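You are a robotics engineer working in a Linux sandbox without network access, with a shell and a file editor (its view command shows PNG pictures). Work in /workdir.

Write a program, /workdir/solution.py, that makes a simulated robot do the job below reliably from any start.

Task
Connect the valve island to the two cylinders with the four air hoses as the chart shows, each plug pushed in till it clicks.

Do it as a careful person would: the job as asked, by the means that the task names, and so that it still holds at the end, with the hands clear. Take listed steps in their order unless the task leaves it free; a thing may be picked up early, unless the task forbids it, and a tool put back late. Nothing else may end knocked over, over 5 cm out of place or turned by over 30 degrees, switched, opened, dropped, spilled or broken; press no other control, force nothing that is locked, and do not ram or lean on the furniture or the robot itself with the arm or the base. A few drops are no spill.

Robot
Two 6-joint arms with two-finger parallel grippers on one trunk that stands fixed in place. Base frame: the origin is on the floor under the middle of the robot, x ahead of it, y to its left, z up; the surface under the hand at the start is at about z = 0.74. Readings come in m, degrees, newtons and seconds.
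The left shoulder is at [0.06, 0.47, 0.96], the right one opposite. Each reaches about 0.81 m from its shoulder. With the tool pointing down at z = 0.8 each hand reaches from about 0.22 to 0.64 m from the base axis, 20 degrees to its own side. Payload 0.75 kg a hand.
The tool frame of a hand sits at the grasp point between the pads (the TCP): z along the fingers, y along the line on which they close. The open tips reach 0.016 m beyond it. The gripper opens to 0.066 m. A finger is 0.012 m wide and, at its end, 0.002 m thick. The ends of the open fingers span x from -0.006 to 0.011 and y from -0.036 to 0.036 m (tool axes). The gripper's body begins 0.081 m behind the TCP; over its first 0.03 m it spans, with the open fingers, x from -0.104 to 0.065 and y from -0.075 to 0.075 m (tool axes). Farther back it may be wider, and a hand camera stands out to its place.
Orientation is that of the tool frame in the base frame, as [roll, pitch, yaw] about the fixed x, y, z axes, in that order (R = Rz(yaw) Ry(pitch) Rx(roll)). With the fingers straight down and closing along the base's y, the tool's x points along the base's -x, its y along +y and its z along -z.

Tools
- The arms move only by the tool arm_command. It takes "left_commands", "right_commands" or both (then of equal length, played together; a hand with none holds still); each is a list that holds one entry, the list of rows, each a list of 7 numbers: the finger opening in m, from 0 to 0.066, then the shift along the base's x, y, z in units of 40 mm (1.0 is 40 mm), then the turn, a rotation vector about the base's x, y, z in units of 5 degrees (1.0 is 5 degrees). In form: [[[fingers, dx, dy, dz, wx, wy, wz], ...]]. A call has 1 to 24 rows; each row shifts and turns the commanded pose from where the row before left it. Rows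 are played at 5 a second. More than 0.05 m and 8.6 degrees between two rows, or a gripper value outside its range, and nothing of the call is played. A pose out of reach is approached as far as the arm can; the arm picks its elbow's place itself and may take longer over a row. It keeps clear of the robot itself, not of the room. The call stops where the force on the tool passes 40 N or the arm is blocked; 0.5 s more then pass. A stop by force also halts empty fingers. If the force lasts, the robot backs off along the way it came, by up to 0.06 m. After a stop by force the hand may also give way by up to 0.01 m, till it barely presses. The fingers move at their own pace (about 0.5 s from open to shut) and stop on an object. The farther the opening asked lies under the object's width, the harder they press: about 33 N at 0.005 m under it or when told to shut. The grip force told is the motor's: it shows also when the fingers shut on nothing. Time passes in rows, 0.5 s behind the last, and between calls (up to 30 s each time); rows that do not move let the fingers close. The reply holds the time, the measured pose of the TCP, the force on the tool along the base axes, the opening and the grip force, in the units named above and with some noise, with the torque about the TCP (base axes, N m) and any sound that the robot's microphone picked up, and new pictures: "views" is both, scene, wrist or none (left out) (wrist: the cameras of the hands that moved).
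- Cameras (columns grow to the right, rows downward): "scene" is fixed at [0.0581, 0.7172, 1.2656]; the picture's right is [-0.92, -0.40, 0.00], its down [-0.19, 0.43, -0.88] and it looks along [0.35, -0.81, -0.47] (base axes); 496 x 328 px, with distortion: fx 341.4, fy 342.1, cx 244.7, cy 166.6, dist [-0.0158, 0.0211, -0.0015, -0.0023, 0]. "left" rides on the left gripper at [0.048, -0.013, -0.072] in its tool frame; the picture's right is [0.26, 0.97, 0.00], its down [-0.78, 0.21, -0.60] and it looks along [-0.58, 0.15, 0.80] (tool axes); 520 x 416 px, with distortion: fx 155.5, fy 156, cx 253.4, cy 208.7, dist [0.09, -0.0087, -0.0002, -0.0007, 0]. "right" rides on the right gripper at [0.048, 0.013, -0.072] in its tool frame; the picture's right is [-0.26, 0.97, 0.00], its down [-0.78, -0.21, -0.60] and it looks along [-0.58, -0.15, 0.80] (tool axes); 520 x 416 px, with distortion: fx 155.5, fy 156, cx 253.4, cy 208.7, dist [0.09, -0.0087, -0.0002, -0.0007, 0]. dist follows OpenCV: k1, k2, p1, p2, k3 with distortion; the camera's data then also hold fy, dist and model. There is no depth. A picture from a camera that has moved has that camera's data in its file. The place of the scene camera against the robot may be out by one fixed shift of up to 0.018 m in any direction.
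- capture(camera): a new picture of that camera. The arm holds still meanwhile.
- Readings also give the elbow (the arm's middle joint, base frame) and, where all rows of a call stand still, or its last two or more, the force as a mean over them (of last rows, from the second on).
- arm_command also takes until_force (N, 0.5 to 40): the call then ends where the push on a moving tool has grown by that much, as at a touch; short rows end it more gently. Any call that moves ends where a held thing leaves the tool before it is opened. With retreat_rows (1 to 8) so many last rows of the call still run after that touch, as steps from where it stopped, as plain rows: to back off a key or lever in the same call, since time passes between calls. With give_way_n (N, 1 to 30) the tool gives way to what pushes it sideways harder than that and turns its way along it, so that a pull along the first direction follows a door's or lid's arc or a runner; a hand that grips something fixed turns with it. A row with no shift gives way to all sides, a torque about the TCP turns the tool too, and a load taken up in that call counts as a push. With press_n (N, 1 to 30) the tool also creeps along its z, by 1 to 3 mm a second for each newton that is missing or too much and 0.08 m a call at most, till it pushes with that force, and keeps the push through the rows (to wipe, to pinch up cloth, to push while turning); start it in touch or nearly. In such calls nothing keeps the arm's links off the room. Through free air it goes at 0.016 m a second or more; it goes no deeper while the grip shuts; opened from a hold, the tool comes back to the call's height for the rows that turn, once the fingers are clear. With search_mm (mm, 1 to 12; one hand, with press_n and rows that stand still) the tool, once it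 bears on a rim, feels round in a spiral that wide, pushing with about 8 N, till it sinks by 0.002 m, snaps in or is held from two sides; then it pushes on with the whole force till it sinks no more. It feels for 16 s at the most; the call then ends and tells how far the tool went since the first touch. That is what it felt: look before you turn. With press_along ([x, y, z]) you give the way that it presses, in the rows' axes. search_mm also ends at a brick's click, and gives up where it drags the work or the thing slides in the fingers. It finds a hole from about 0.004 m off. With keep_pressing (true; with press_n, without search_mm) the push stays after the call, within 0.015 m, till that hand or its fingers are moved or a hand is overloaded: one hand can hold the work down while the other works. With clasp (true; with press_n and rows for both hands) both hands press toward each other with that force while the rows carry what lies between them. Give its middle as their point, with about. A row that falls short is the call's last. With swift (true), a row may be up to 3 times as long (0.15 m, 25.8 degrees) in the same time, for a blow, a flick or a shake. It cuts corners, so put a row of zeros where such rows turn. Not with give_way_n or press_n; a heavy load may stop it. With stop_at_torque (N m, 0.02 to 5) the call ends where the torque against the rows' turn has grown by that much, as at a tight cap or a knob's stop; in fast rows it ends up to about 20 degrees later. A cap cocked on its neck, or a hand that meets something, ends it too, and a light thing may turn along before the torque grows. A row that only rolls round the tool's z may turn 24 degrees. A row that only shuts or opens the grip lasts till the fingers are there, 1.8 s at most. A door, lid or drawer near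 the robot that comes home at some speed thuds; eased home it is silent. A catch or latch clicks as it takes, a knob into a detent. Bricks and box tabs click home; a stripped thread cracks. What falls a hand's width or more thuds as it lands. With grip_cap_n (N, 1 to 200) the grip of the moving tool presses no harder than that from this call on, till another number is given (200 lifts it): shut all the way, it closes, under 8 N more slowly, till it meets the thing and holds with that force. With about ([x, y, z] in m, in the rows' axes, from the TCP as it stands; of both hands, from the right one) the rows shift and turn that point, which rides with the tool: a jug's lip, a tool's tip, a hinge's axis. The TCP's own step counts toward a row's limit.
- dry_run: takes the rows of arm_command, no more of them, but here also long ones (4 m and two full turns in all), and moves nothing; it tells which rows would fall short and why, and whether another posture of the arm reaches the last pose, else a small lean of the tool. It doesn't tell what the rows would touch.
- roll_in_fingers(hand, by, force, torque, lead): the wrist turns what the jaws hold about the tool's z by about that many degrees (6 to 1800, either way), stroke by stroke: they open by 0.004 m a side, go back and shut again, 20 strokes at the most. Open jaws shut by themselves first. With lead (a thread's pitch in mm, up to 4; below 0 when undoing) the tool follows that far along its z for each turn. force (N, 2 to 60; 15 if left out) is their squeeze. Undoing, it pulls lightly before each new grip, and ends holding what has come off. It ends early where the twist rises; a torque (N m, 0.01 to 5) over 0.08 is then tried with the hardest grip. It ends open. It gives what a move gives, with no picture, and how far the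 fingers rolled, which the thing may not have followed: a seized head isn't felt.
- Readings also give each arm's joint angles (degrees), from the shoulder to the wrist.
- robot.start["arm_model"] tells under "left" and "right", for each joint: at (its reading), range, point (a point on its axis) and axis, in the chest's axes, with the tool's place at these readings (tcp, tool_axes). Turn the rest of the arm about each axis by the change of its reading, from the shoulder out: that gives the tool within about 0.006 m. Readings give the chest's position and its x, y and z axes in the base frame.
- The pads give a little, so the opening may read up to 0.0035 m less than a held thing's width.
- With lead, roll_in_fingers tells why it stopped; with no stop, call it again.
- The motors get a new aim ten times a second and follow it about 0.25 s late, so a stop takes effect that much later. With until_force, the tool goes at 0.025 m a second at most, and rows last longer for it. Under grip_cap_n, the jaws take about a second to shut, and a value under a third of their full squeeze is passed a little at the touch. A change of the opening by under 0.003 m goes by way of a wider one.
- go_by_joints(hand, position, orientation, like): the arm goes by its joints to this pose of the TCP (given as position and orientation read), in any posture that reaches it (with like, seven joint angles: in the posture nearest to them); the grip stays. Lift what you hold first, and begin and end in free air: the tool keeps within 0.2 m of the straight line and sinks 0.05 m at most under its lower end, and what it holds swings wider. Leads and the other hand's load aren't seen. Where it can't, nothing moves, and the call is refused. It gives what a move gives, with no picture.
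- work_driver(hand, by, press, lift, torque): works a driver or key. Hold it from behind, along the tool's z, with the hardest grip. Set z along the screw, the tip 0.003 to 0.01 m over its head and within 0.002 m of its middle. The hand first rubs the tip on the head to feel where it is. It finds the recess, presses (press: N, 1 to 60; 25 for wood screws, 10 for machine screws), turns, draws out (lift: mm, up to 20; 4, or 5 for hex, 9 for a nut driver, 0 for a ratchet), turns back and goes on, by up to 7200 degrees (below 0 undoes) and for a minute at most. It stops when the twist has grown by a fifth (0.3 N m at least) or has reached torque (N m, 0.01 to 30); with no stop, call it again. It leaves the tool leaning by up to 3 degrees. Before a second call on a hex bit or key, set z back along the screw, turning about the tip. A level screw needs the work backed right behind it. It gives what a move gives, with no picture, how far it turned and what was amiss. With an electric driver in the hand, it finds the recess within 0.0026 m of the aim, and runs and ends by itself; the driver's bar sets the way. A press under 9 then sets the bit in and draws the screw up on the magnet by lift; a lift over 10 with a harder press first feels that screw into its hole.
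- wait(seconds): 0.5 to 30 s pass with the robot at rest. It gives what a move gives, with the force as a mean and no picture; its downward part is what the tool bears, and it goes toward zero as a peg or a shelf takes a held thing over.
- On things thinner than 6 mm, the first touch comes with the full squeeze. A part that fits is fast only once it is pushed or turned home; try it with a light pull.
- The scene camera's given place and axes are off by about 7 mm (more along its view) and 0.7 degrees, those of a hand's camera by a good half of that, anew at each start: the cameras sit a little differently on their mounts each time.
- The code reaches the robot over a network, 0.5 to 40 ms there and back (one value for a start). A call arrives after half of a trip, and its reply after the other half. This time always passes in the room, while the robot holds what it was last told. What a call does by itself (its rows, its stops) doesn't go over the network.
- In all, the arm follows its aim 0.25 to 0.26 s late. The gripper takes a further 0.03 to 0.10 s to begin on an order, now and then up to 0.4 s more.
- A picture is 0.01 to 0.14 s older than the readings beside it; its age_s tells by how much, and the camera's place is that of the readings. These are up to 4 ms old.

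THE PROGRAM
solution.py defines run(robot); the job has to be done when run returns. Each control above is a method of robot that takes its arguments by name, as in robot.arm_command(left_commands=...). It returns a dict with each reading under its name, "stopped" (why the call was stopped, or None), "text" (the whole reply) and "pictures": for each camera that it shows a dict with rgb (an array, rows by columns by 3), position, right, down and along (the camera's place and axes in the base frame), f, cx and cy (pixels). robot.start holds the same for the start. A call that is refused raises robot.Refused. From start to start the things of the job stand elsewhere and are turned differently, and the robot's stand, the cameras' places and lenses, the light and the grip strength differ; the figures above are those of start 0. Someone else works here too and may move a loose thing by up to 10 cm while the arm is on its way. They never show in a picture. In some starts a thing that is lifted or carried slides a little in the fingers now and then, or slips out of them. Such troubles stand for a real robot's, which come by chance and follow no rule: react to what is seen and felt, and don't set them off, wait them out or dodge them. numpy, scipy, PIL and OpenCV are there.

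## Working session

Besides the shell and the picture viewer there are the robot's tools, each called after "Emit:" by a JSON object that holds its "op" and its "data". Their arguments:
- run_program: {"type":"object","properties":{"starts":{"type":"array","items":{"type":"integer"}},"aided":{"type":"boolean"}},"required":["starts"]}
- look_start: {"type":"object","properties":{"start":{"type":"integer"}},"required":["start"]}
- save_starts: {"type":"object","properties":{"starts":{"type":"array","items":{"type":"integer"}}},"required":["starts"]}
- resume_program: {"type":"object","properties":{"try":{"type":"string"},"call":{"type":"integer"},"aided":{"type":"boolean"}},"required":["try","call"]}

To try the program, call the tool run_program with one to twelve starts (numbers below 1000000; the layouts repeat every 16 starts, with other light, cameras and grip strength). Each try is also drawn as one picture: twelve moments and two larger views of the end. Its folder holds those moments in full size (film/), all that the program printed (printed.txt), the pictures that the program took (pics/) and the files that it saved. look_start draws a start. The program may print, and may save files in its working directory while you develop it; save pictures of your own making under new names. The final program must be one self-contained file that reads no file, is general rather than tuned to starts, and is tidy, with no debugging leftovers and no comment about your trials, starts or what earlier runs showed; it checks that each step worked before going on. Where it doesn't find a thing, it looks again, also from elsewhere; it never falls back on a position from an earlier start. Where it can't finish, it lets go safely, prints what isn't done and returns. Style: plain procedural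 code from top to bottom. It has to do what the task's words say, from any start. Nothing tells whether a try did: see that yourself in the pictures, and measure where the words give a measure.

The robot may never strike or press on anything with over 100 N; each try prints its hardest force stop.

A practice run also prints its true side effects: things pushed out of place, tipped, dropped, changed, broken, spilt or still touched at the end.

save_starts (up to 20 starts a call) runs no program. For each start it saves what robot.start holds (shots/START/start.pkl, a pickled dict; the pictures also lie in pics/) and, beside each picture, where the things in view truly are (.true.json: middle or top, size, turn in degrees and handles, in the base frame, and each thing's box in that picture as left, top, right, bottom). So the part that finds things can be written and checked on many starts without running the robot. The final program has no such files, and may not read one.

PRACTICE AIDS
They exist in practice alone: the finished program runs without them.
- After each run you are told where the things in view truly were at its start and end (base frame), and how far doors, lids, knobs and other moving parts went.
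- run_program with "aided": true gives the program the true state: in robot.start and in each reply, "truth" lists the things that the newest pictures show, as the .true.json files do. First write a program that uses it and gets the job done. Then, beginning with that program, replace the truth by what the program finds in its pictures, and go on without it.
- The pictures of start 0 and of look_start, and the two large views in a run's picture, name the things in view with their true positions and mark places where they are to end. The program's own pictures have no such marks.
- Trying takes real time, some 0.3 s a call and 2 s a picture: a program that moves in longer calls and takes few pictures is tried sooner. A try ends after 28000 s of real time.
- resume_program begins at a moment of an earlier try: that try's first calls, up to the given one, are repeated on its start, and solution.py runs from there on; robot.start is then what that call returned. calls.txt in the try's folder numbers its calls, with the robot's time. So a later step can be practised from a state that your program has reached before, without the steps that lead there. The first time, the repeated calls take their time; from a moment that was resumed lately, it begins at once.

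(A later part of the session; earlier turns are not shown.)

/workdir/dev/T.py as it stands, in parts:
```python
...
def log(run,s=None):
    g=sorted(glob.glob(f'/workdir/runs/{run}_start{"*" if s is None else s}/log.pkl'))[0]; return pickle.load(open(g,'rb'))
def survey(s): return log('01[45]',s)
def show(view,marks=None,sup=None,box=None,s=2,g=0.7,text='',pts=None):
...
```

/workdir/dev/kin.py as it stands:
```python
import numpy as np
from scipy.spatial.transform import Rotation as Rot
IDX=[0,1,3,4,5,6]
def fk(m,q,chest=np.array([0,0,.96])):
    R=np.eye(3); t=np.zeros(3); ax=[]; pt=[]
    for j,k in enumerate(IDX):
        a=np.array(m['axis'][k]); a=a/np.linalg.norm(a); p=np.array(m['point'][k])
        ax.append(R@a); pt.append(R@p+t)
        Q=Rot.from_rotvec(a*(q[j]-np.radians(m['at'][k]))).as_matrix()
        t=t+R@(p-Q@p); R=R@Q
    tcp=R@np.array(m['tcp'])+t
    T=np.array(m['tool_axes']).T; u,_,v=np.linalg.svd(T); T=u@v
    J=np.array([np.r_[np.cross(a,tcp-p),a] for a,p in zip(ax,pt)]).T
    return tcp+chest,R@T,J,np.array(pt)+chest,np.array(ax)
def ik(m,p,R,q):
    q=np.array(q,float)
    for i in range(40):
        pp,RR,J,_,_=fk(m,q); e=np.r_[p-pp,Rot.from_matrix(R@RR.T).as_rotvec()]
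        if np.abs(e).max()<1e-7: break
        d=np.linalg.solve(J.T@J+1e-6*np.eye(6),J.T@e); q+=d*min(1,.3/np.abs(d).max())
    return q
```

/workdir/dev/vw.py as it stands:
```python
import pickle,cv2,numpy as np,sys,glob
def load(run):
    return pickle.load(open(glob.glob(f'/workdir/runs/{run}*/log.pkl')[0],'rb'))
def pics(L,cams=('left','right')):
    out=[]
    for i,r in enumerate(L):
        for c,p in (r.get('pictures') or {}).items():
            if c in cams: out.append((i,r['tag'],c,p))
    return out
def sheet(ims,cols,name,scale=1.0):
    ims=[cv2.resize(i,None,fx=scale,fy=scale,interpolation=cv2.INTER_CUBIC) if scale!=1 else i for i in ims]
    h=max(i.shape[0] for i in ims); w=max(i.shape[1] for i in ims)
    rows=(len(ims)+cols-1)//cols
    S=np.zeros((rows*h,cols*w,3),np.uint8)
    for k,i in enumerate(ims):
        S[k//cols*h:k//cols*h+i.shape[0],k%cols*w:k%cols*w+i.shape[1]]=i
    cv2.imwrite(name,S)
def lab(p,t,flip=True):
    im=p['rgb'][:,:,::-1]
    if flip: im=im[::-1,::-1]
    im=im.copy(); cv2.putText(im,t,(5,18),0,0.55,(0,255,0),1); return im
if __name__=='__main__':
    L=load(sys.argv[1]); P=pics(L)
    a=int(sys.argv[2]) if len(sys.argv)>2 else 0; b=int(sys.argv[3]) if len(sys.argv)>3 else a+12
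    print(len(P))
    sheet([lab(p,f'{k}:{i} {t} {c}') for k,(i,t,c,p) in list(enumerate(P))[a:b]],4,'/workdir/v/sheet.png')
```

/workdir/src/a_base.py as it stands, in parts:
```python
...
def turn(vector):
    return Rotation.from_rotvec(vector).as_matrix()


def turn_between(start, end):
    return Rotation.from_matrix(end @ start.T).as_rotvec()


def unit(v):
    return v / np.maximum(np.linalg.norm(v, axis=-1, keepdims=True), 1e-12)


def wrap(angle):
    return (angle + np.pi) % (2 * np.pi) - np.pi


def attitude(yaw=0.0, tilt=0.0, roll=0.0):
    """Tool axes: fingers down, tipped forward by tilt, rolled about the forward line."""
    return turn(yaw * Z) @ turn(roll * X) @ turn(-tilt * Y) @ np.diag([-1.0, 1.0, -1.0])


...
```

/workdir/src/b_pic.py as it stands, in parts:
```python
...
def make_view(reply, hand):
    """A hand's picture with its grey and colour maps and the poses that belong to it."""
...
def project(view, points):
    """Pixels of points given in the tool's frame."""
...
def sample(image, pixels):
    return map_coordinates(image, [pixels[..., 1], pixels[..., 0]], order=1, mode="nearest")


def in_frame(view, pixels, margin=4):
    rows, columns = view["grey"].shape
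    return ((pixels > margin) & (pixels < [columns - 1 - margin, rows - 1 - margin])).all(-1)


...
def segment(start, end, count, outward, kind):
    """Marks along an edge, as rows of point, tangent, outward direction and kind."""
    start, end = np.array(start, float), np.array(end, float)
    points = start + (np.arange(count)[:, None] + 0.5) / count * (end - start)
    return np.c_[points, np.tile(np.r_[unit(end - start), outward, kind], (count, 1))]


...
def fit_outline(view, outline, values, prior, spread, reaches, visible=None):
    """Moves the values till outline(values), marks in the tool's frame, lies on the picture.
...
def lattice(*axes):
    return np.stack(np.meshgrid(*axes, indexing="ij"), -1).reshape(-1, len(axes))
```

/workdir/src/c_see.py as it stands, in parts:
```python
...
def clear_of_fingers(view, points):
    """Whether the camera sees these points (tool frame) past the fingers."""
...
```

```bash
cd /workdir; cat > dev/t9.py <<'E'
exec(open('/workdir/dev/T.py').read())
S=pickle.load(open('/tmp/S.pkl','rb')); print(S[0].keys())
for s in range(16):
    L=survey(s); org=np.mean([x['v']['tcp']-x['p'] for x in S if x['s']==s and x['i']==1],0)
    o=[];col=None
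    for t in L[0]['truth']:
        if t['name'].endswith('hose'): col=t['name'][0]
        if t['name']=='hose plug': o.append('%s(%4d,%4d,%4d)'%(col,(t['centre'][0]-org[0])*1000,(t['centre'][1]-org[1])*1000,wrap(np.radians(t['yaw']+90))/DEG))
    print('%2d'%s,np.round(org[:2]*1000),' '.join(o))
E
python dev/t9.py
```

```text
dict_keys(['s', 'h', 'i', 'v', 'p', 'R', 'su', 'cam'])
 0 [466.  -9.] b( -48, 240,  90) b( -49,-339, -90) y(-142, 326, 109) y(-244,-185,-137) b(-180, 198, 111) b( -96,-368, -99) y( -82, 282,  76) y(-206,-276, -87)
 1 [468. -13.] b( -58, 202,  85) b( -36,-375, -85) y( -74, 384,  85) y(-111,-193, -94) b(-166, 325,  91) b(-148,-253, -88) y(-230, 342,  94) y(-191,-236, -86)
 2 [520.  54.] b( -97, 317, 108) b( -50,-258, -89) y( -43, 425,  86) y(-109,-150, -95) b(-159, 308,  90) b(-154,-271, -89) y(-188, 214,  85) y(-228,-363, -94)
 3 [515.  48.] b( -73, 383,  90) b( -71,-197, -90) y( -81, 276,  90) y( -82,-303, -90) b(-166, 337,  90) b(-139,-241, -87) y(-109, 390,  80) y(-219,-178,-107)
 4 [467.   4.] b( -41, 377,  90) b( -45,-202, -90) y(-130, 357,  89) y(-230,-198,-122) b( -93, 241,  93) b( -58,-337, -87) y(-186, 260,  96) y(-100,-313, -82)
 5 [514.  51.] b( -66, 212,  84) b( -62,-366, -90) y( -41, 286,  99) y(-142,-271,-113) b(-161, 279,  90) b(-164,-300, -90) y(-213, 356,  93) y(-183,-222, -87)
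 6 [469.   0.] b( -41, 262,  90) b( -38,-317, -90) y(-102, 364,  88) y(-127,-214, -93) b(-155, 209,  90) b(-141,-370, -89) y(-225, 388,  89) y(-232,-191, -90)
 7 [515.  58.] b( -75, 305,  83) b( -39,-268, -90) y( -29, 224,  81) y( -92,-349, -90) b( -88, 330,  76) b(-163,-242, -90) y(-173, 413,  86) y(-227,-164, -94)
 8 [469.  42.] b( -92, 305,  99) b( -45,-270, -90) y( -57, 329,  90) y(-160,-238,-107) b(-152, 369,  96) b( -85,-206, -81) y(-238, 268,  93) y(-204,-310, -87)
 9 [520.  52.] b( -18, 216,  90) b(-126,-351,-100) y( -40, 392,  83) y(-136,-178, -90) b( -77, 285,  85) b( -78,-292, -90) y(-219, 335,  91) y(-201,-244, -88)
10 [520.  45.] b( -76, 195,  90) b( -71,-384, -90) y( -41, 419,  90) y( -34,-160, -89) b(-258, 244, 122) b(-149,-311, -88) y(-153, 336,  84) y(-209,-241, -94)
11 [517. -50.] b( -73, 172,  90) b( -41,-406, -86) y(-118, 302,  91) y(-102,-276, -88) b( -93, 397,  90) b( -85,-182, -89) y(-210, 356,  86) y(-239,-222, -93)
12 [466.  -1.] b( -67, 291,  93) b( -32,-287, -87) y(-186, 200, 103) y( -67,-364, -74) b(-161, 297, 108) b( -94,-275, -94) y(-232, 311,  93) y(-203,-268, -87)
13 [518. -43.] b(-114, 261, 114) b( -43,-309, -87) y( -58, 371,  88) y( -90,-208, -91) b(-188, 233,  99) b( -87,-337, -80) y(-214, 317,  90) y(-206,-262, -89)
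14 [467. -92.] b( -32, 229,  86) b( -93,-347, -93) y( -47, 348,  85) y(-124,-224, -88) b( -95, 213,  84) b( -55,-363, -89) y(-203, 262,  91) y(-188,-317, -88)
15 [468.   1.] b( -69, 200,  90) b( -66,-380, -90) y( -69, 361,  84) y(-131,-214, -95) b(-186, 206,  90) b(-186,-373, -89) y(-230, 382,  89) y( -34,-127, -42)
```

```bash
cd /workdir; cat > dev/t9.py <<'E'
exec(open('/workdir/dev/T.py').read())
from kin import *
S=pickle.load(open('/tmp/S.pkl','rb'))
M=survey(0)[0]['arm_model']
def solve(h,p,R):
    m=M[h]; q=np.radians(np.array(m['at'])[IDX]); p0,R0=fk(m,q)[:2]; w=turn_between(R0,R)
    for t in (.25,.5,.75,1): q=ik(m,p0+t*(p-p0),turn(t*w)@R0,q)
    return np.degrees(q),np.linalg.norm(fk(m,q)[0]-p)
for s in range(16):
    L=survey(s); org=np.mean([x['v']['tcp']-x['p'] for x in S if x['s']==s and x['i']==1],0)
    for t in L[0]['truth']:
        if t['name']=='hose plug':
            p=np.array(t['centre'])+0.008*Z; h='left' if p[1]>0 else 'right'; yaw=wrap(np.radians(t['yaw']+90))
            D=org[0]-p[0]; rho=np.clip(22.8-np.degrees(np.arctan((D-0.019)/0.08)),0,30)
            q,e=solve(h,p,attitude(yaw,15*DEG,-SIDE[h]*rho*DEG))
            if q[2]<40 or abs(q[5])>150 or e>1e-3 or q[4]>115 or q[2]>150: print(s,h,p[:2],round(yaw/DEG),round(rho),q.round(),round(e,3))
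for h,y in (('left',-0.074),('right',0.034),('left',0.08),('left',0.24),('left',0.39)):
  for tilt in (10,15,20):
    print(h,y,tilt,[ (r,int(solve(h,np.array([0.49,y,0.796]),attitude(0,tilt*DEG,-SIDE[h]*r*DEG))[0][2])) for r in (0,10,20,30,35)])
print(solve('left',np.array([0.49,-0.074,0.796]),attitude(0,15*DEG,-30*DEG)), attitude(0,0,-30*DEG)[:,2])
E
python dev/t9.py
```

```text
0 left [0.32 0.32] 110 0 [ 35.  26. 122. -12.  45. 155.] 0.0
0 right [ 0.22 -0.19] -137 0 [ 57.  29. 116.   5.  50. 191.] 0.0
0 left [0.29 0.19] 111 0 [ 53.  33. 106.  -5.  55. 168.] 0.0
0 right [ 0.26 -0.28] -87 0 [ 50.  22. 130. -16.  40. 150.] 0.0
1 left [0.24 0.33] 94 0 [ 47.  18. 140. -17.  35. 155.] 0.0
3 right [ 0.29 -0.13] -107 0 [ 57.  40.  92.  -5.  62. 167.] 0.0
4 right [ 0.24 -0.19] -123 0 [ 57.  30. 114.   0.  51. 180.] 0.0
4 left [0.28 0.27] 97 0 [ 48.  26. 122. -12.  45. 155.] 0.0
5 right [ 0.37 -0.22] -114 0 [ 42.  38.  97.  -7.  59. 160.] 0.0
6 right [ 0.24 -0.19] -91 0 [ 62.  29. 115.  -9.  50. 159.] 0.0
7 right [ 0.29 -0.11] -95 0 [ 61.  42.  88.  -7.  64. 159.] 0.0
8 right [ 0.31 -0.2 ] -107 0 [ 51.  34. 104.  -7.  56. 162.] 0.0
8 left [0.23 0.31] 93 0 [ 50.  19. 138. -15.  36. 157.] 0.0
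8 right [ 0.27 -0.27] -87 0 [ 51.  24. 126. -15.  42. 151.] 0.0
9 left [0.5  0.27] 91 23 [ 35.  40.  96. -41.  41. 160.] 0.0
10 left [0.26 0.29] 123 0 [ 44.  24. 127.  -5.  44. 171.] 0.0
10 right [ 0.31 -0.2 ] -95 0 [ 52.  34. 105. -10.  54. 154.] 0.0
11 right [ 0.28 -0.27] -93 0 [ 48.  25. 125. -14.  43. 152.] 0.0
12 left [0.28 0.2 ] 103 0 [ 54.  32. 110.  -7.  53. 162.] 0.0
12 left [0.3 0.3] 109 0 [ 40.  26. 122. -11.  45. 158.] 0.0
12 left [0.23 0.31] 93 0 [ 50.  19. 137. -15.  37. 156.] 0.0
12 right [ 0.26 -0.27] -87 0 [ 51.  24. 127. -15.  42. 151.] 0.0
13 left [0.4  0.22] 114 0 [ 39.  42.  89.  -7.  63. 158.] 0.0
13 left [0.33 0.19] 100 0 [ 50.  36. 100.  -9.  57. 156.] 0.0
14 left [0.43 0.14] 87 13 [ 49.  47.  79. -23.  59. 151.] 0.0
14 left [0.26 0.17] 92 0 [ 60.  33. 107.  -9.  54. 158.] 0.0
15 right [ 0.34 -0.21] -96 0 [ 47.  34. 104. -11.  54. 151.] 0.0
15 left [0.28 0.21] 90 0 [ 55.  31. 112. -11.  50. 153.] 0.0
15 left [0.24 0.38] 89 0 [ 38.  15. 148. -25.  29. 150.] 0.0
left -0.074 10 [(0, 19), (10, -1), (20, 13), (30, 32), (35, 41)]
left -0.074 15 [(0, 18), (10, 5), (20, -4), (30, 40), (35, 47)]
left -0.074 20 [(0, 27), (10, 10), (20, 25), (30, 46), (35, 52)]
right 0.034 10 [(0, 0), (10, 14), (20, 37), (30, 52), (35, 57)]
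right 0.034 15 [(0, 7), (10, 19), (20, 45), (30, 57), (35, 62)]
right 0.034 20 [(0, 12), (10, 33), (20, 51), (30, 62), (35, 66)]
left 0.08 10 [(0, 57), (10, 68), (20, 76), (30, 82), (35, 85)]
left 0.08 15 [(0, 63), (10, 72), (20, 80), (30, 86), (35, 89)]
left 0.08 20 [(0, 68), (10, 76), (20, 84), (30, 90), (35, 92)]
left 0.24 10 [(0, 92), (10, 97), (20, 101), (30, 104), (35, 105)]
left 0.24 15 [(0, 97), (10, 101), (20, 105), (30, 108), (35, 109)]
left 0.24 20 [(0, 100), (10, 105), (20, 109), (30, 111), (35, 113)]
left 0.39 10 [(0, 107), (10, 108), (20, 109), (30, 109), (35, 109)]
left 0.39 15 [(0, 111), (10, 113), (20, 113), (30, 113), (35, 113)]
left 0.39 20 [(0, 115), (10, 117), (20, 117), (30, 117), (35, 117)]
(array([49.78, 63.93, 40.59,  9.63, 43.27, 48.66]), np.float64(2.877940433362333e-09)) [ 0.   -0.5  -0.87]
```

```bash
cd /workdir; cat > src/d_plug.py <<'E'


# ---------------------------------------------------------------- plugs
# A plug's own frame: the origin in its middle, x toward the nipple, a flat of the hexagon up.

TIP, HEX_FRONT, HEX_REAR, HEX_CORNER, HEX_FLAT = 0.024, 0.010, -0.012, 0.009, 0.0078
BOOT = [(-0.024, 0), (-0.024, 0.0045), (-0.020, 0.0066), (HEX_REAR, 0.0066), (HEX_REAR, 0)]
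NIPPLE = [(HEX_FRONT, 0), (HEX_FRONT, 0.003), (0.0225, 0.003), (TIP, 0.002), (TIP, 0)]
COLOUR_KIND = {"blue": BLUE, "yellow": YELLOW}


def turned_outline(profile, eye, kind):
    """Silhouette marks of a convex turned shape; the profile lists (x, radius) back to front."""
    profile = np.array(profile)
    runs = np.diff(profile, axis=0)
    slopes = np.arctan2(-runs[:, 1], runs[:, 0])
    across = np.hypot(eye[1], eye[2])
    spots = []
    for corner, run, slope in zip(profile, runs, slopes):
        count = int(run[0] / 0.002)
        for x, radius in corner + (np.arange(count)[:, None] + 0.5) / max(count, 1) * run:
            height = (radius - np.tan(slope) * (eye[0] - x)) / across
            if abs(height) < 1:
                spots += [(x, radius, slope, k * np.arccos(height)) for k in (1, -1)]
    for (x, radius), low, high in zip(profile[1:-1], slopes[:-1], slopes[1:]):
        for angle in (np.arange(24) + 0.5) * np.pi / 12:
            slope = np.arctan((radius - across * np.cos(angle)) / (eye[0] - x))
            if low <= slope <= high:
                spots.append((x, radius, slope, angle))
    x, radius, slope, angle = np.array(spots).T[:, :, None]
    up = unit(eye * [0, 1, 1])
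    radial = np.cos(angle) * up + np.sin(angle) * np.cross(X, up)
    points, outward = x * X + radius * radial, np.sin(slope) * X + np.cos(slope) * radial
    return np.c_[points, unit(np.cross(outward, eye - points)), outward, np.full(len(points), kind)]


def off_axis(marks, eye, x):
    """How far from the plug's axis the sight line to each mark passes the plane at x."""
    share = (x - marks[:, :1]) / (eye[0] - marks[:, :1])
    crossing = marks[:, :3] + share * (eye - marks[:, :3])
    return np.where(share[:, 0] >= 0, np.hypot(crossing[:, 1], crossing[:, 2]), np.inf)


def plug_marks(colour, eye):
    """The edges of a plug that show from the eye, both in the plug's frame."""
    boot, nipple = turned_outline(BOOT, eye, COLOUR_KIND[colour]), turned_outline(NIPPLE, eye, STEP)
    beside_hose = np.abs(boot[:, :3] @ unit(np.cross(X, eye))) > 0.004
    before_hexagon = (eye[0] < HEX_REAR) | (off_axis(boot, eye, HEX_REAR) > HEX_CORNER)
    marks = [boot[(beside_hose | (boot[:, 0] == HEX_REAR)) & before_hexagon],
             nipple[off_axis(nipple, eye, HEX_FRONT) > HEX_CORNER]]
    angles = np.arange(7) * np.pi / 3
    corners = HEX_CORNER * np.c_[np.zeros(7), np.cos(angles), np.sin(angles)]
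    normals = unit(corners[:-1] + corners[1:])
    facing = normals @ eye > HEX_FLAT + 0.12 * np.linalg.norm(eye)
    for i in range(6):
        if facing[i] or facing[i - 1]:
            marks.append(segment(corners[i] + HEX_REAR * X, corners[i] + HEX_FRONT * X, 8,
                                 unit(corners[i]), STEP))
        if facing[i]:
            marks.append(segment(corners[i] + HEX_FRONT * X, corners[i + 1] + HEX_FRONT * X, 5,
                                 X + normals[i], STEP))
    return np.vstack(marks)


def placed(marks, place, axes):
    return np.c_[marks[:, :3] @ axes.T + place, marks[:, 3:6] @ axes.T, marks[:, 6:9] @ axes.T, marks[:, 9]]


def fit_plug(view, colour, start, prior, spread, reaches):
    """Fits a plug in the tool's frame; spread is along and about the prior's axes."""
    def pose(v):
        return prior[0] + prior[1] @ v[:3], prior[1] @ turn(v[3:])

    values = np.r_[(start[0] - prior[0]) @ prior[1], turn_between(np.eye(3), prior[1].T @ start[1])]
    for part in (reaches[:-2], reaches[-2:]):
        place, axes = pose(values)
        marks = plug_marks(colour, (view["eye"] - place) @ axes)
        values, support = fit_outline(view, lambda v: placed(marks, *pose(v)), values, np.zeros(6),
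                                      np.array(spread), part)
    metal = marks[:, 9] == STEP
    support = np.nan_to_num(support)
    return {"colour": colour, "pose": pose(values), "boot": support[~metal].mean(), "metal": support[metal].mean(),
            "tip": support[marks[:, 0] > 0.02].mean(), "marks": placed(marks, *pose(values)), "support": support}


# Spots around the middle of a boot, in mm along and across: boot, hose, hexagon, bare mat.
END_SPOTS = np.array([(2, 0), (1, 4.5), (1, -4.5), (-2, 4.5), (-2, -4.5), (-4, 0), (-12, 0), (-20, 0),
                      (8, 0), (12, 0), (16, 0), (22, 0), (9, 5), (9, -5),
                      (0, 12), (0, -12), (-14, 8), (-14, -8)]) * MM


def find_ends(view, place, axes, colour, span):
    """Loose plugs in a picture taken with the tool at this place and these axes in the rig's frame."""
    cell = 1.5 * MM
    steps = np.arange(-span, span, cell)
    ground = (lattice(steps, steps, [HEX_FLAT]) + place * [1, 1, 0]).reshape(len(steps), -1, 3)
    local = (ground - place) @ axes
    pixels = project(view, local)
    coarse = local[::3, ::3]
    seen = in_frame(view, pixels[::3, ::3]) & clear_of_fingers(view, coarse)
    seen &= unit(coarse - view["eye"]) @ axes[2] < -0.45
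    seen = seen.repeat(3, 0).repeat(3, 1)[:len(steps), :len(steps)].astype(np.float32)
    paint = np.clip((sample(view[colour], pixels) - 0.05) / 0.17, 0, 1) * seen
    spots = np.argwhere(cv2.blur(paint, (5, 5)) > 0.55)
    if not len(spots):
        return []
    yaws = np.arange(36) * 10 * DEG
    cos, sin = np.cos(yaws)[:, None], np.sin(yaws)[:, None]
    along, across = END_SPOTS.T / cell
    where = spots[:, None, None, ::-1] + np.stack([sin * along + cos * across, cos * along - sin * across], -1)
    tint = sample(paint, where)
    score = (0.25 * (tint[..., :6].mean(-1) + tint[..., :6].min(-1))
             + 0.25 * (tint[..., 6:8].mean(-1) + tint[..., 6:8].max(-1))
             - tint[..., 8:14].mean(-1) - 0.5 * tint[..., 14:].mean(-1) - 3 * (1 - sample(seen, where).mean(-1)))
    ends = []
    while score.max() > 0.45:
        i, k = np.unravel_index(score.argmax(), score.shape)
        shape = score[i, k]
        score[np.linalg.norm(spots - spots[i], axis=1) * cell < 0.012] = 0
        lying = turn(yaws[k] * Z)
        guess = ((ground[tuple(spots[i])] + 0.016 * lying[:, 0] - place) @ axes, axes.T @ lying)
        end = fit_plug(view, colour, guess, guess, [0.005, 0.005, 0.001, 0.02, 0.02, 0.2], (3, 2, 2, 1.5))
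        heading = axes @ end["pose"][1][:, 0]
        end.update(at=place + axes @ end["pose"][0], yaw=np.arctan2(heading[1], heading[0]), shape=shape)
        ends.append(end)
    return ends
E
cat > dev/t6.py <<'E'
exec(open('/workdir/dev/T.py').read())
import time
S=pickle.load(open('/tmp/S.pkl','rb')); ims=[]; good=[];bad=[]; seen={}
def truth(L):
    T=L[0]['truth']; o=[]; col=None
    for t in T:
        if t['name'].endswith('hose'): col=t['name'].split()[0]
        if t['name']=='hose plug': o.append((col,np.array(t['centre']),np.radians(t['yaw']+90)))
    return o
TR={s:truth(survey(s)) for s in range(16)}
for x in S:
    if x['i'] not in (3,4): continue
    v=x['v']; place=np.r_[v['tcp'][:2],x['p'][2]]; t=time.time()
    E=[e for c in ('blue','yellow') for e in find_ends(v,place,x['R'],c,0.3)]; org=v['tcp']-x['p']
    for e in E:
        if e['at'][0]>org[0]-0.008: continue
        d=[np.linalg.norm(e['at'][:2]-p[:2])+(c!=e['colour']) for c,p,y in TR[x['s']]]; k=np.argmin(d); dy=wrap(e['yaw']-TR[x['s']][k][2])/DEG
        row=[x['s'],x['i'],d[k]*1000,dy,e['shape'],e['boot'],e['metal'],e['colour']=='blue']
        if d[k]<.025 and abs(dy)<40: good.append(row); seen[x['s'],k]=1
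        else: bad.append(row)
print(time.time()-t,len(good),len(bad),'missed',[(s,k,TR[s][k][1][:2]) for s in range(16) for k in range(8) if (s,k) not in seen])
good=np.array(good); bad=np.array(bad); print(np.percentile(np.abs(good[:,2:]),[0,2,10,50,90,100],axis=0)); print(bad[np.argsort(-bad[:,4])][:12]); print(good[np.argsort(good[:,4])][:8])
E
python dev/t6.py
```

```text
0.21847939491271973 190 815 missed [(0, 3, array([ 0.22, -0.19])), (4, 3, array([ 0.24, -0.19])), (6, 7, array([ 0.24, -0.19])), (14, 6, array([0.26, 0.17]))]
[[ 0.39  0.01  0.47  0.06  0.24  0.  ]
 [ 0.56  0.02  0.63  0.21  0.28  0.  ]
 [ 1.15  0.12  0.91  0.41  0.37  0.  ]
 [ 3.84  1.12  0.98  0.85  0.68  1.  ]
 [ 7.33  5.69  1.    0.95  0.86  1.  ]
 [22.59 28.28  1.    0.98  0.94  1.  ]]
[[   0.      4.     72.74 -125.74    0.84    0.42    0.05    0.  ]
 [   0.      3.     75.66 -124.99    0.8     0.22    0.06    0.  ]
 [   0.      4.     86.53   56.64    0.74    0.35    0.05    0.  ]
 [  15.      4.    130.54 -168.07    0.74    0.42    0.07    0.  ]
 [   9.      4.    137.32  -48.06    0.73    0.39    0.14    1.  ]
 [   9.      3.    125.63  -48.21    0.73    0.37    0.01    1.  ]
 [  11.      4.     27.12   72.07    0.72    0.25    0.15    1.  ]
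 [   9.      4.    122.06  141.99    0.7     0.42    0.09    1.  ]
 [   9.      3.    114.81  131.09    0.69    0.23    0.      1.  ]
 [  14.      4.    246.61  -68.75    0.67    0.25    0.      1.  ]
 [  12.      3.     86.27  165.75    0.65    0.4     0.18    0.  ]
 [   0.      4.    133.17  102.18    0.65    0.19    0.02    0.  ]]
[[ 12.     3.    22.59 -13.17   0.47   0.24   0.26   0.  ]
 [  8.     3.     0.86  -4.03   0.54   0.35   0.28   1.  ]
 [  2.     3.     5.18  -4.78   0.58   0.06   0.45   0.  ]
 [  7.     4.    10.25  -9.1    0.6    0.12   0.36   0.  ]
 [  6.     3.     4.94  -3.48   0.64   0.23   0.44   1.  ]
 [  9.     4.    10.59 -24.74   0.71   0.86   0.29   0.  ]
 [  5.     4.     0.7   -6.04   0.71   0.7    0.48   1.  ]
 [  5.     4.     1.14  -5.61   0.77   0.85   0.31   0.  ]]
```

```bash
cd /workdir; python - <<'E'
exec(open('/workdir/dev/T.py').read())
L=log('004')
ims=[cv2.resize(L[i]['pictures']['scene']['rgb'][:,:,::-1],None,fx=1.3,fy=1.3) for i in (12,16)]+[show(make_view(L[i],'right'),s=1) for i in (15,16)]
sheet(ims,2,'v/a.png')
E
ls runs/013_start0/film
```

```text
00_29s.png
01_34s.png
02_42s.png
03_47s.png
04_53s.png
05_65s.png
06_72s.png
07_84s.png
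08_90s.png
09_96s.png
10_109s.png
11_114s.png
```

View /workdir/runs/010_start0/film.png

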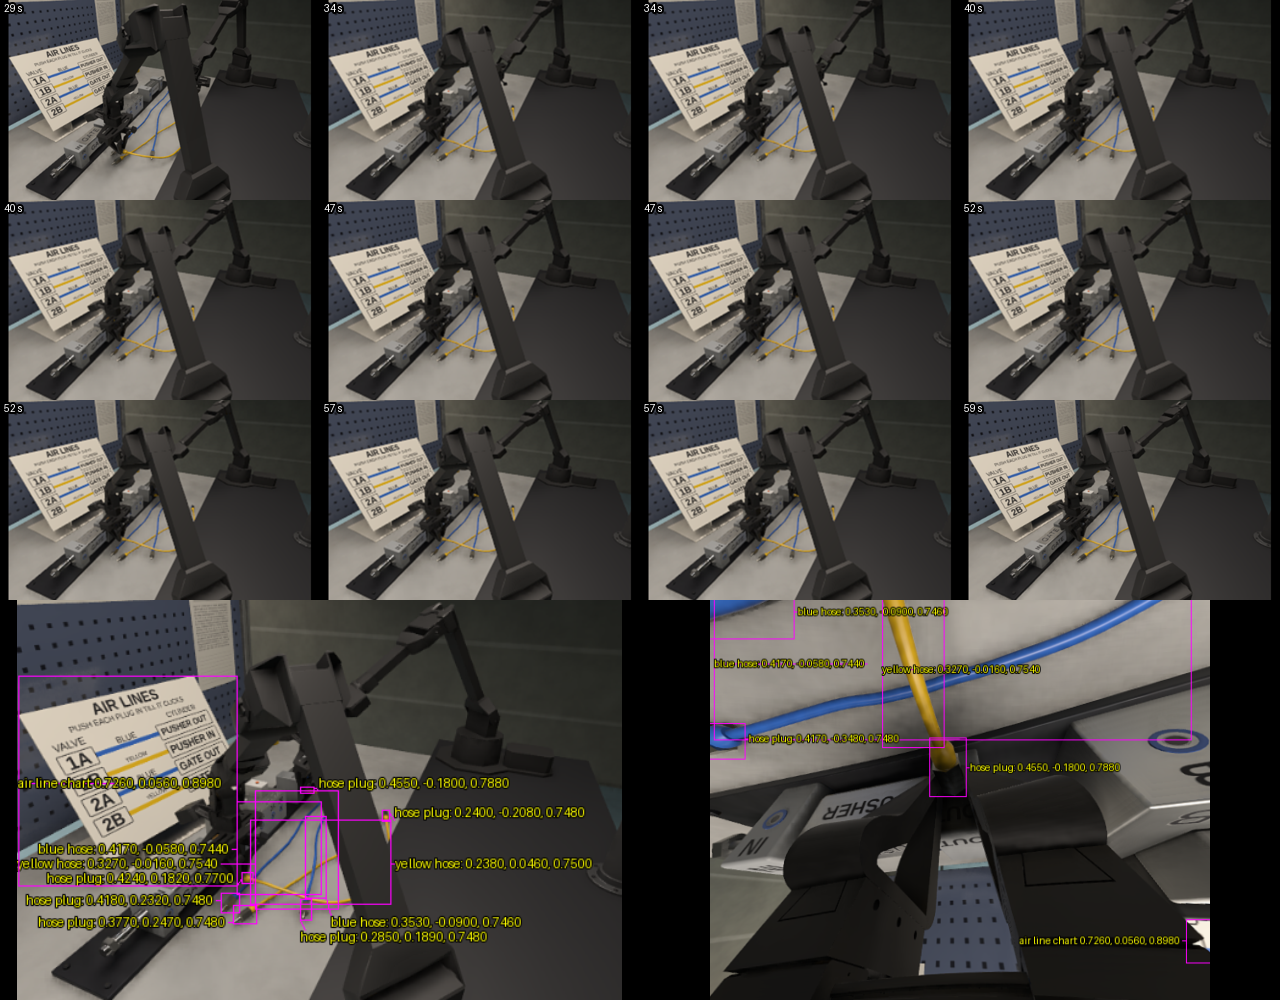

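```bash
cd /workdir; df -h . | tail -1; ls runs/016_start0/pics | head -12; head -5 runs/016_start0/calls.txt | cut -c1-200; du -sh runs; python - <<'E'
exec(open('/workdir/dev/T.py').read())
L=log('004'); print([ (r['tag'],r['stopped']) for r in L if r.get('stopped')]); print(L[3].keys()); print(L[9]['text'][:1500])
E
```

```text
/dev/vda        252G  2.6G   79G   4% /
000_left.json
000_left.png
000_right.json
000_right.png
000_scene.json
000_scene.png
002_left.json
002_left.png
002_right.json
002_right.png
005_left.json
005_left.png
1 3.3 s arm_command
2 4.7 s arm_command
3 6.2 s arm_command
4 7.5 s arm_command
5 8.9 s arm_command
480M	runs
[('touch', "stopped in row 13 (left hand): the force on the tool changed by as much as was asked; the commanded pose now lies on the row's line, as far along as the tool got"), ('touch', "stopped in row 12 (right hand): the force on the tool changed by as much as was asked; the commanded pose now lies on the row's line, as far along as the tool got")]
dict_keys(['stopped', 'text', 'time_s', 'left_position', 'left_orientation', 'left_contact_force', 'left_moment', 'left_grip_width', 'left_gripper_force', 'left_joint angles', 'left_elbow', 'right_position', 'right_orientation', 'right_contact_force', 'right_moment', 'right_grip_width', 'right_gripper_force', 'right_joint angles', 'right_elbow', "left joints allow a turn about the tool's z of", 'chest position', 'chest axes', 'stopped in row 13 (left hand)', 'truth', 'pictures', 'tag', 'cmd'])
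time_s: 20.9
left_position: [0.3211, 0.3189, 0.7959]
left_orientation: [-179.7, 1.7, -70.3]
left_contact_force: [-0.4, 0.6, -1.2]
left_moment: [-0.12, -0.14, 0.04]
left_grip_width: 0.0165
left_gripper_force: 32.6
left_joint angles: [30.9, 13.6, 0.0, 130.3, -2.2, 37.3, 142.4]
left_elbow: [0.1701, 0.4041, 1.238]
right_position: [0.2582, -0.2849, 0.76]
right_orientation: [179.3, 20.9, 93.2]
right_contact_force: [-0.7, -1.8, 0.5]
right_moment: [0.13, -0.05, 0.11]
right_grip_width: 0.04
right_gripper_force: 0.1
right_joint angles: [53.1, 24.0, 0.0, 127.4, -19.3, 46.1, 155.3]
right_elbow: [0.166, -0.3289, 1.2102]
right joints allow a turn about the tool's z of: [20.0, -210.0]
chest position: [-0.0001, 0.0002, 0.9599]
chest axes: [[1.0, 0.0, 0.0], [0.0, 1.0, 0.0], [0.0, 0.0, 1.0]]
stopped in row 12 (right hand): the force on the tool changed by as much as was asked; the commanded pose now lies on the row's line, as far along as the tool got
```

```bash
cd /workdir; ls -la src; wc -l src/*; tail -30 src/d_plug.py | head -12
```

```text
total 36
drwxr-xr-x 2 agent agent 4096 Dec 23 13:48 .
drwxr-xr-x 9 agent agent 4096 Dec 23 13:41 ..
-rw-r--r-- 1 agent agent 1630 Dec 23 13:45 a_base.py
-rw-r--r-- 1 agent agent 7160 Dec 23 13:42 b_pic.py
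-rw-r--r-- 1 agent agent 7159 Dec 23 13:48 c_see.py
-rw-r--r-- 1 agent agent 6711 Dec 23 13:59 d_plug.py
   51 src/a_base.py
  152 src/b_pic.py
  146 src/c_see.py
  126 src/d_plug.py
  475 total
    local = (ground - place) @ axes
    pixels = project(view, local)
    coarse = local[::3, ::3]
    seen = in_frame(view, pixels[::3, ::3]) & clear_of_fingers(view, coarse)
    seen &= unit(coarse - view["eye"]) @ axes[2] < -0.45
    seen = seen.repeat(3, 0).repeat(3, 1)[:len(steps), :len(steps)].astype(np.float32)
    paint = np.clip((sample(view[colour], pixels) - 0.05) / 0.17, 0, 1) * seen
    spots = np.argwhere(cv2.blur(paint, (5, 5)) > 0.55)
    if not len(spots):
        return []
    yaws = np.arange(36) * 10 * DEG
    cos, sin = np.cos(yaws)[:, None], np.sin(yaws)[:, None]
```

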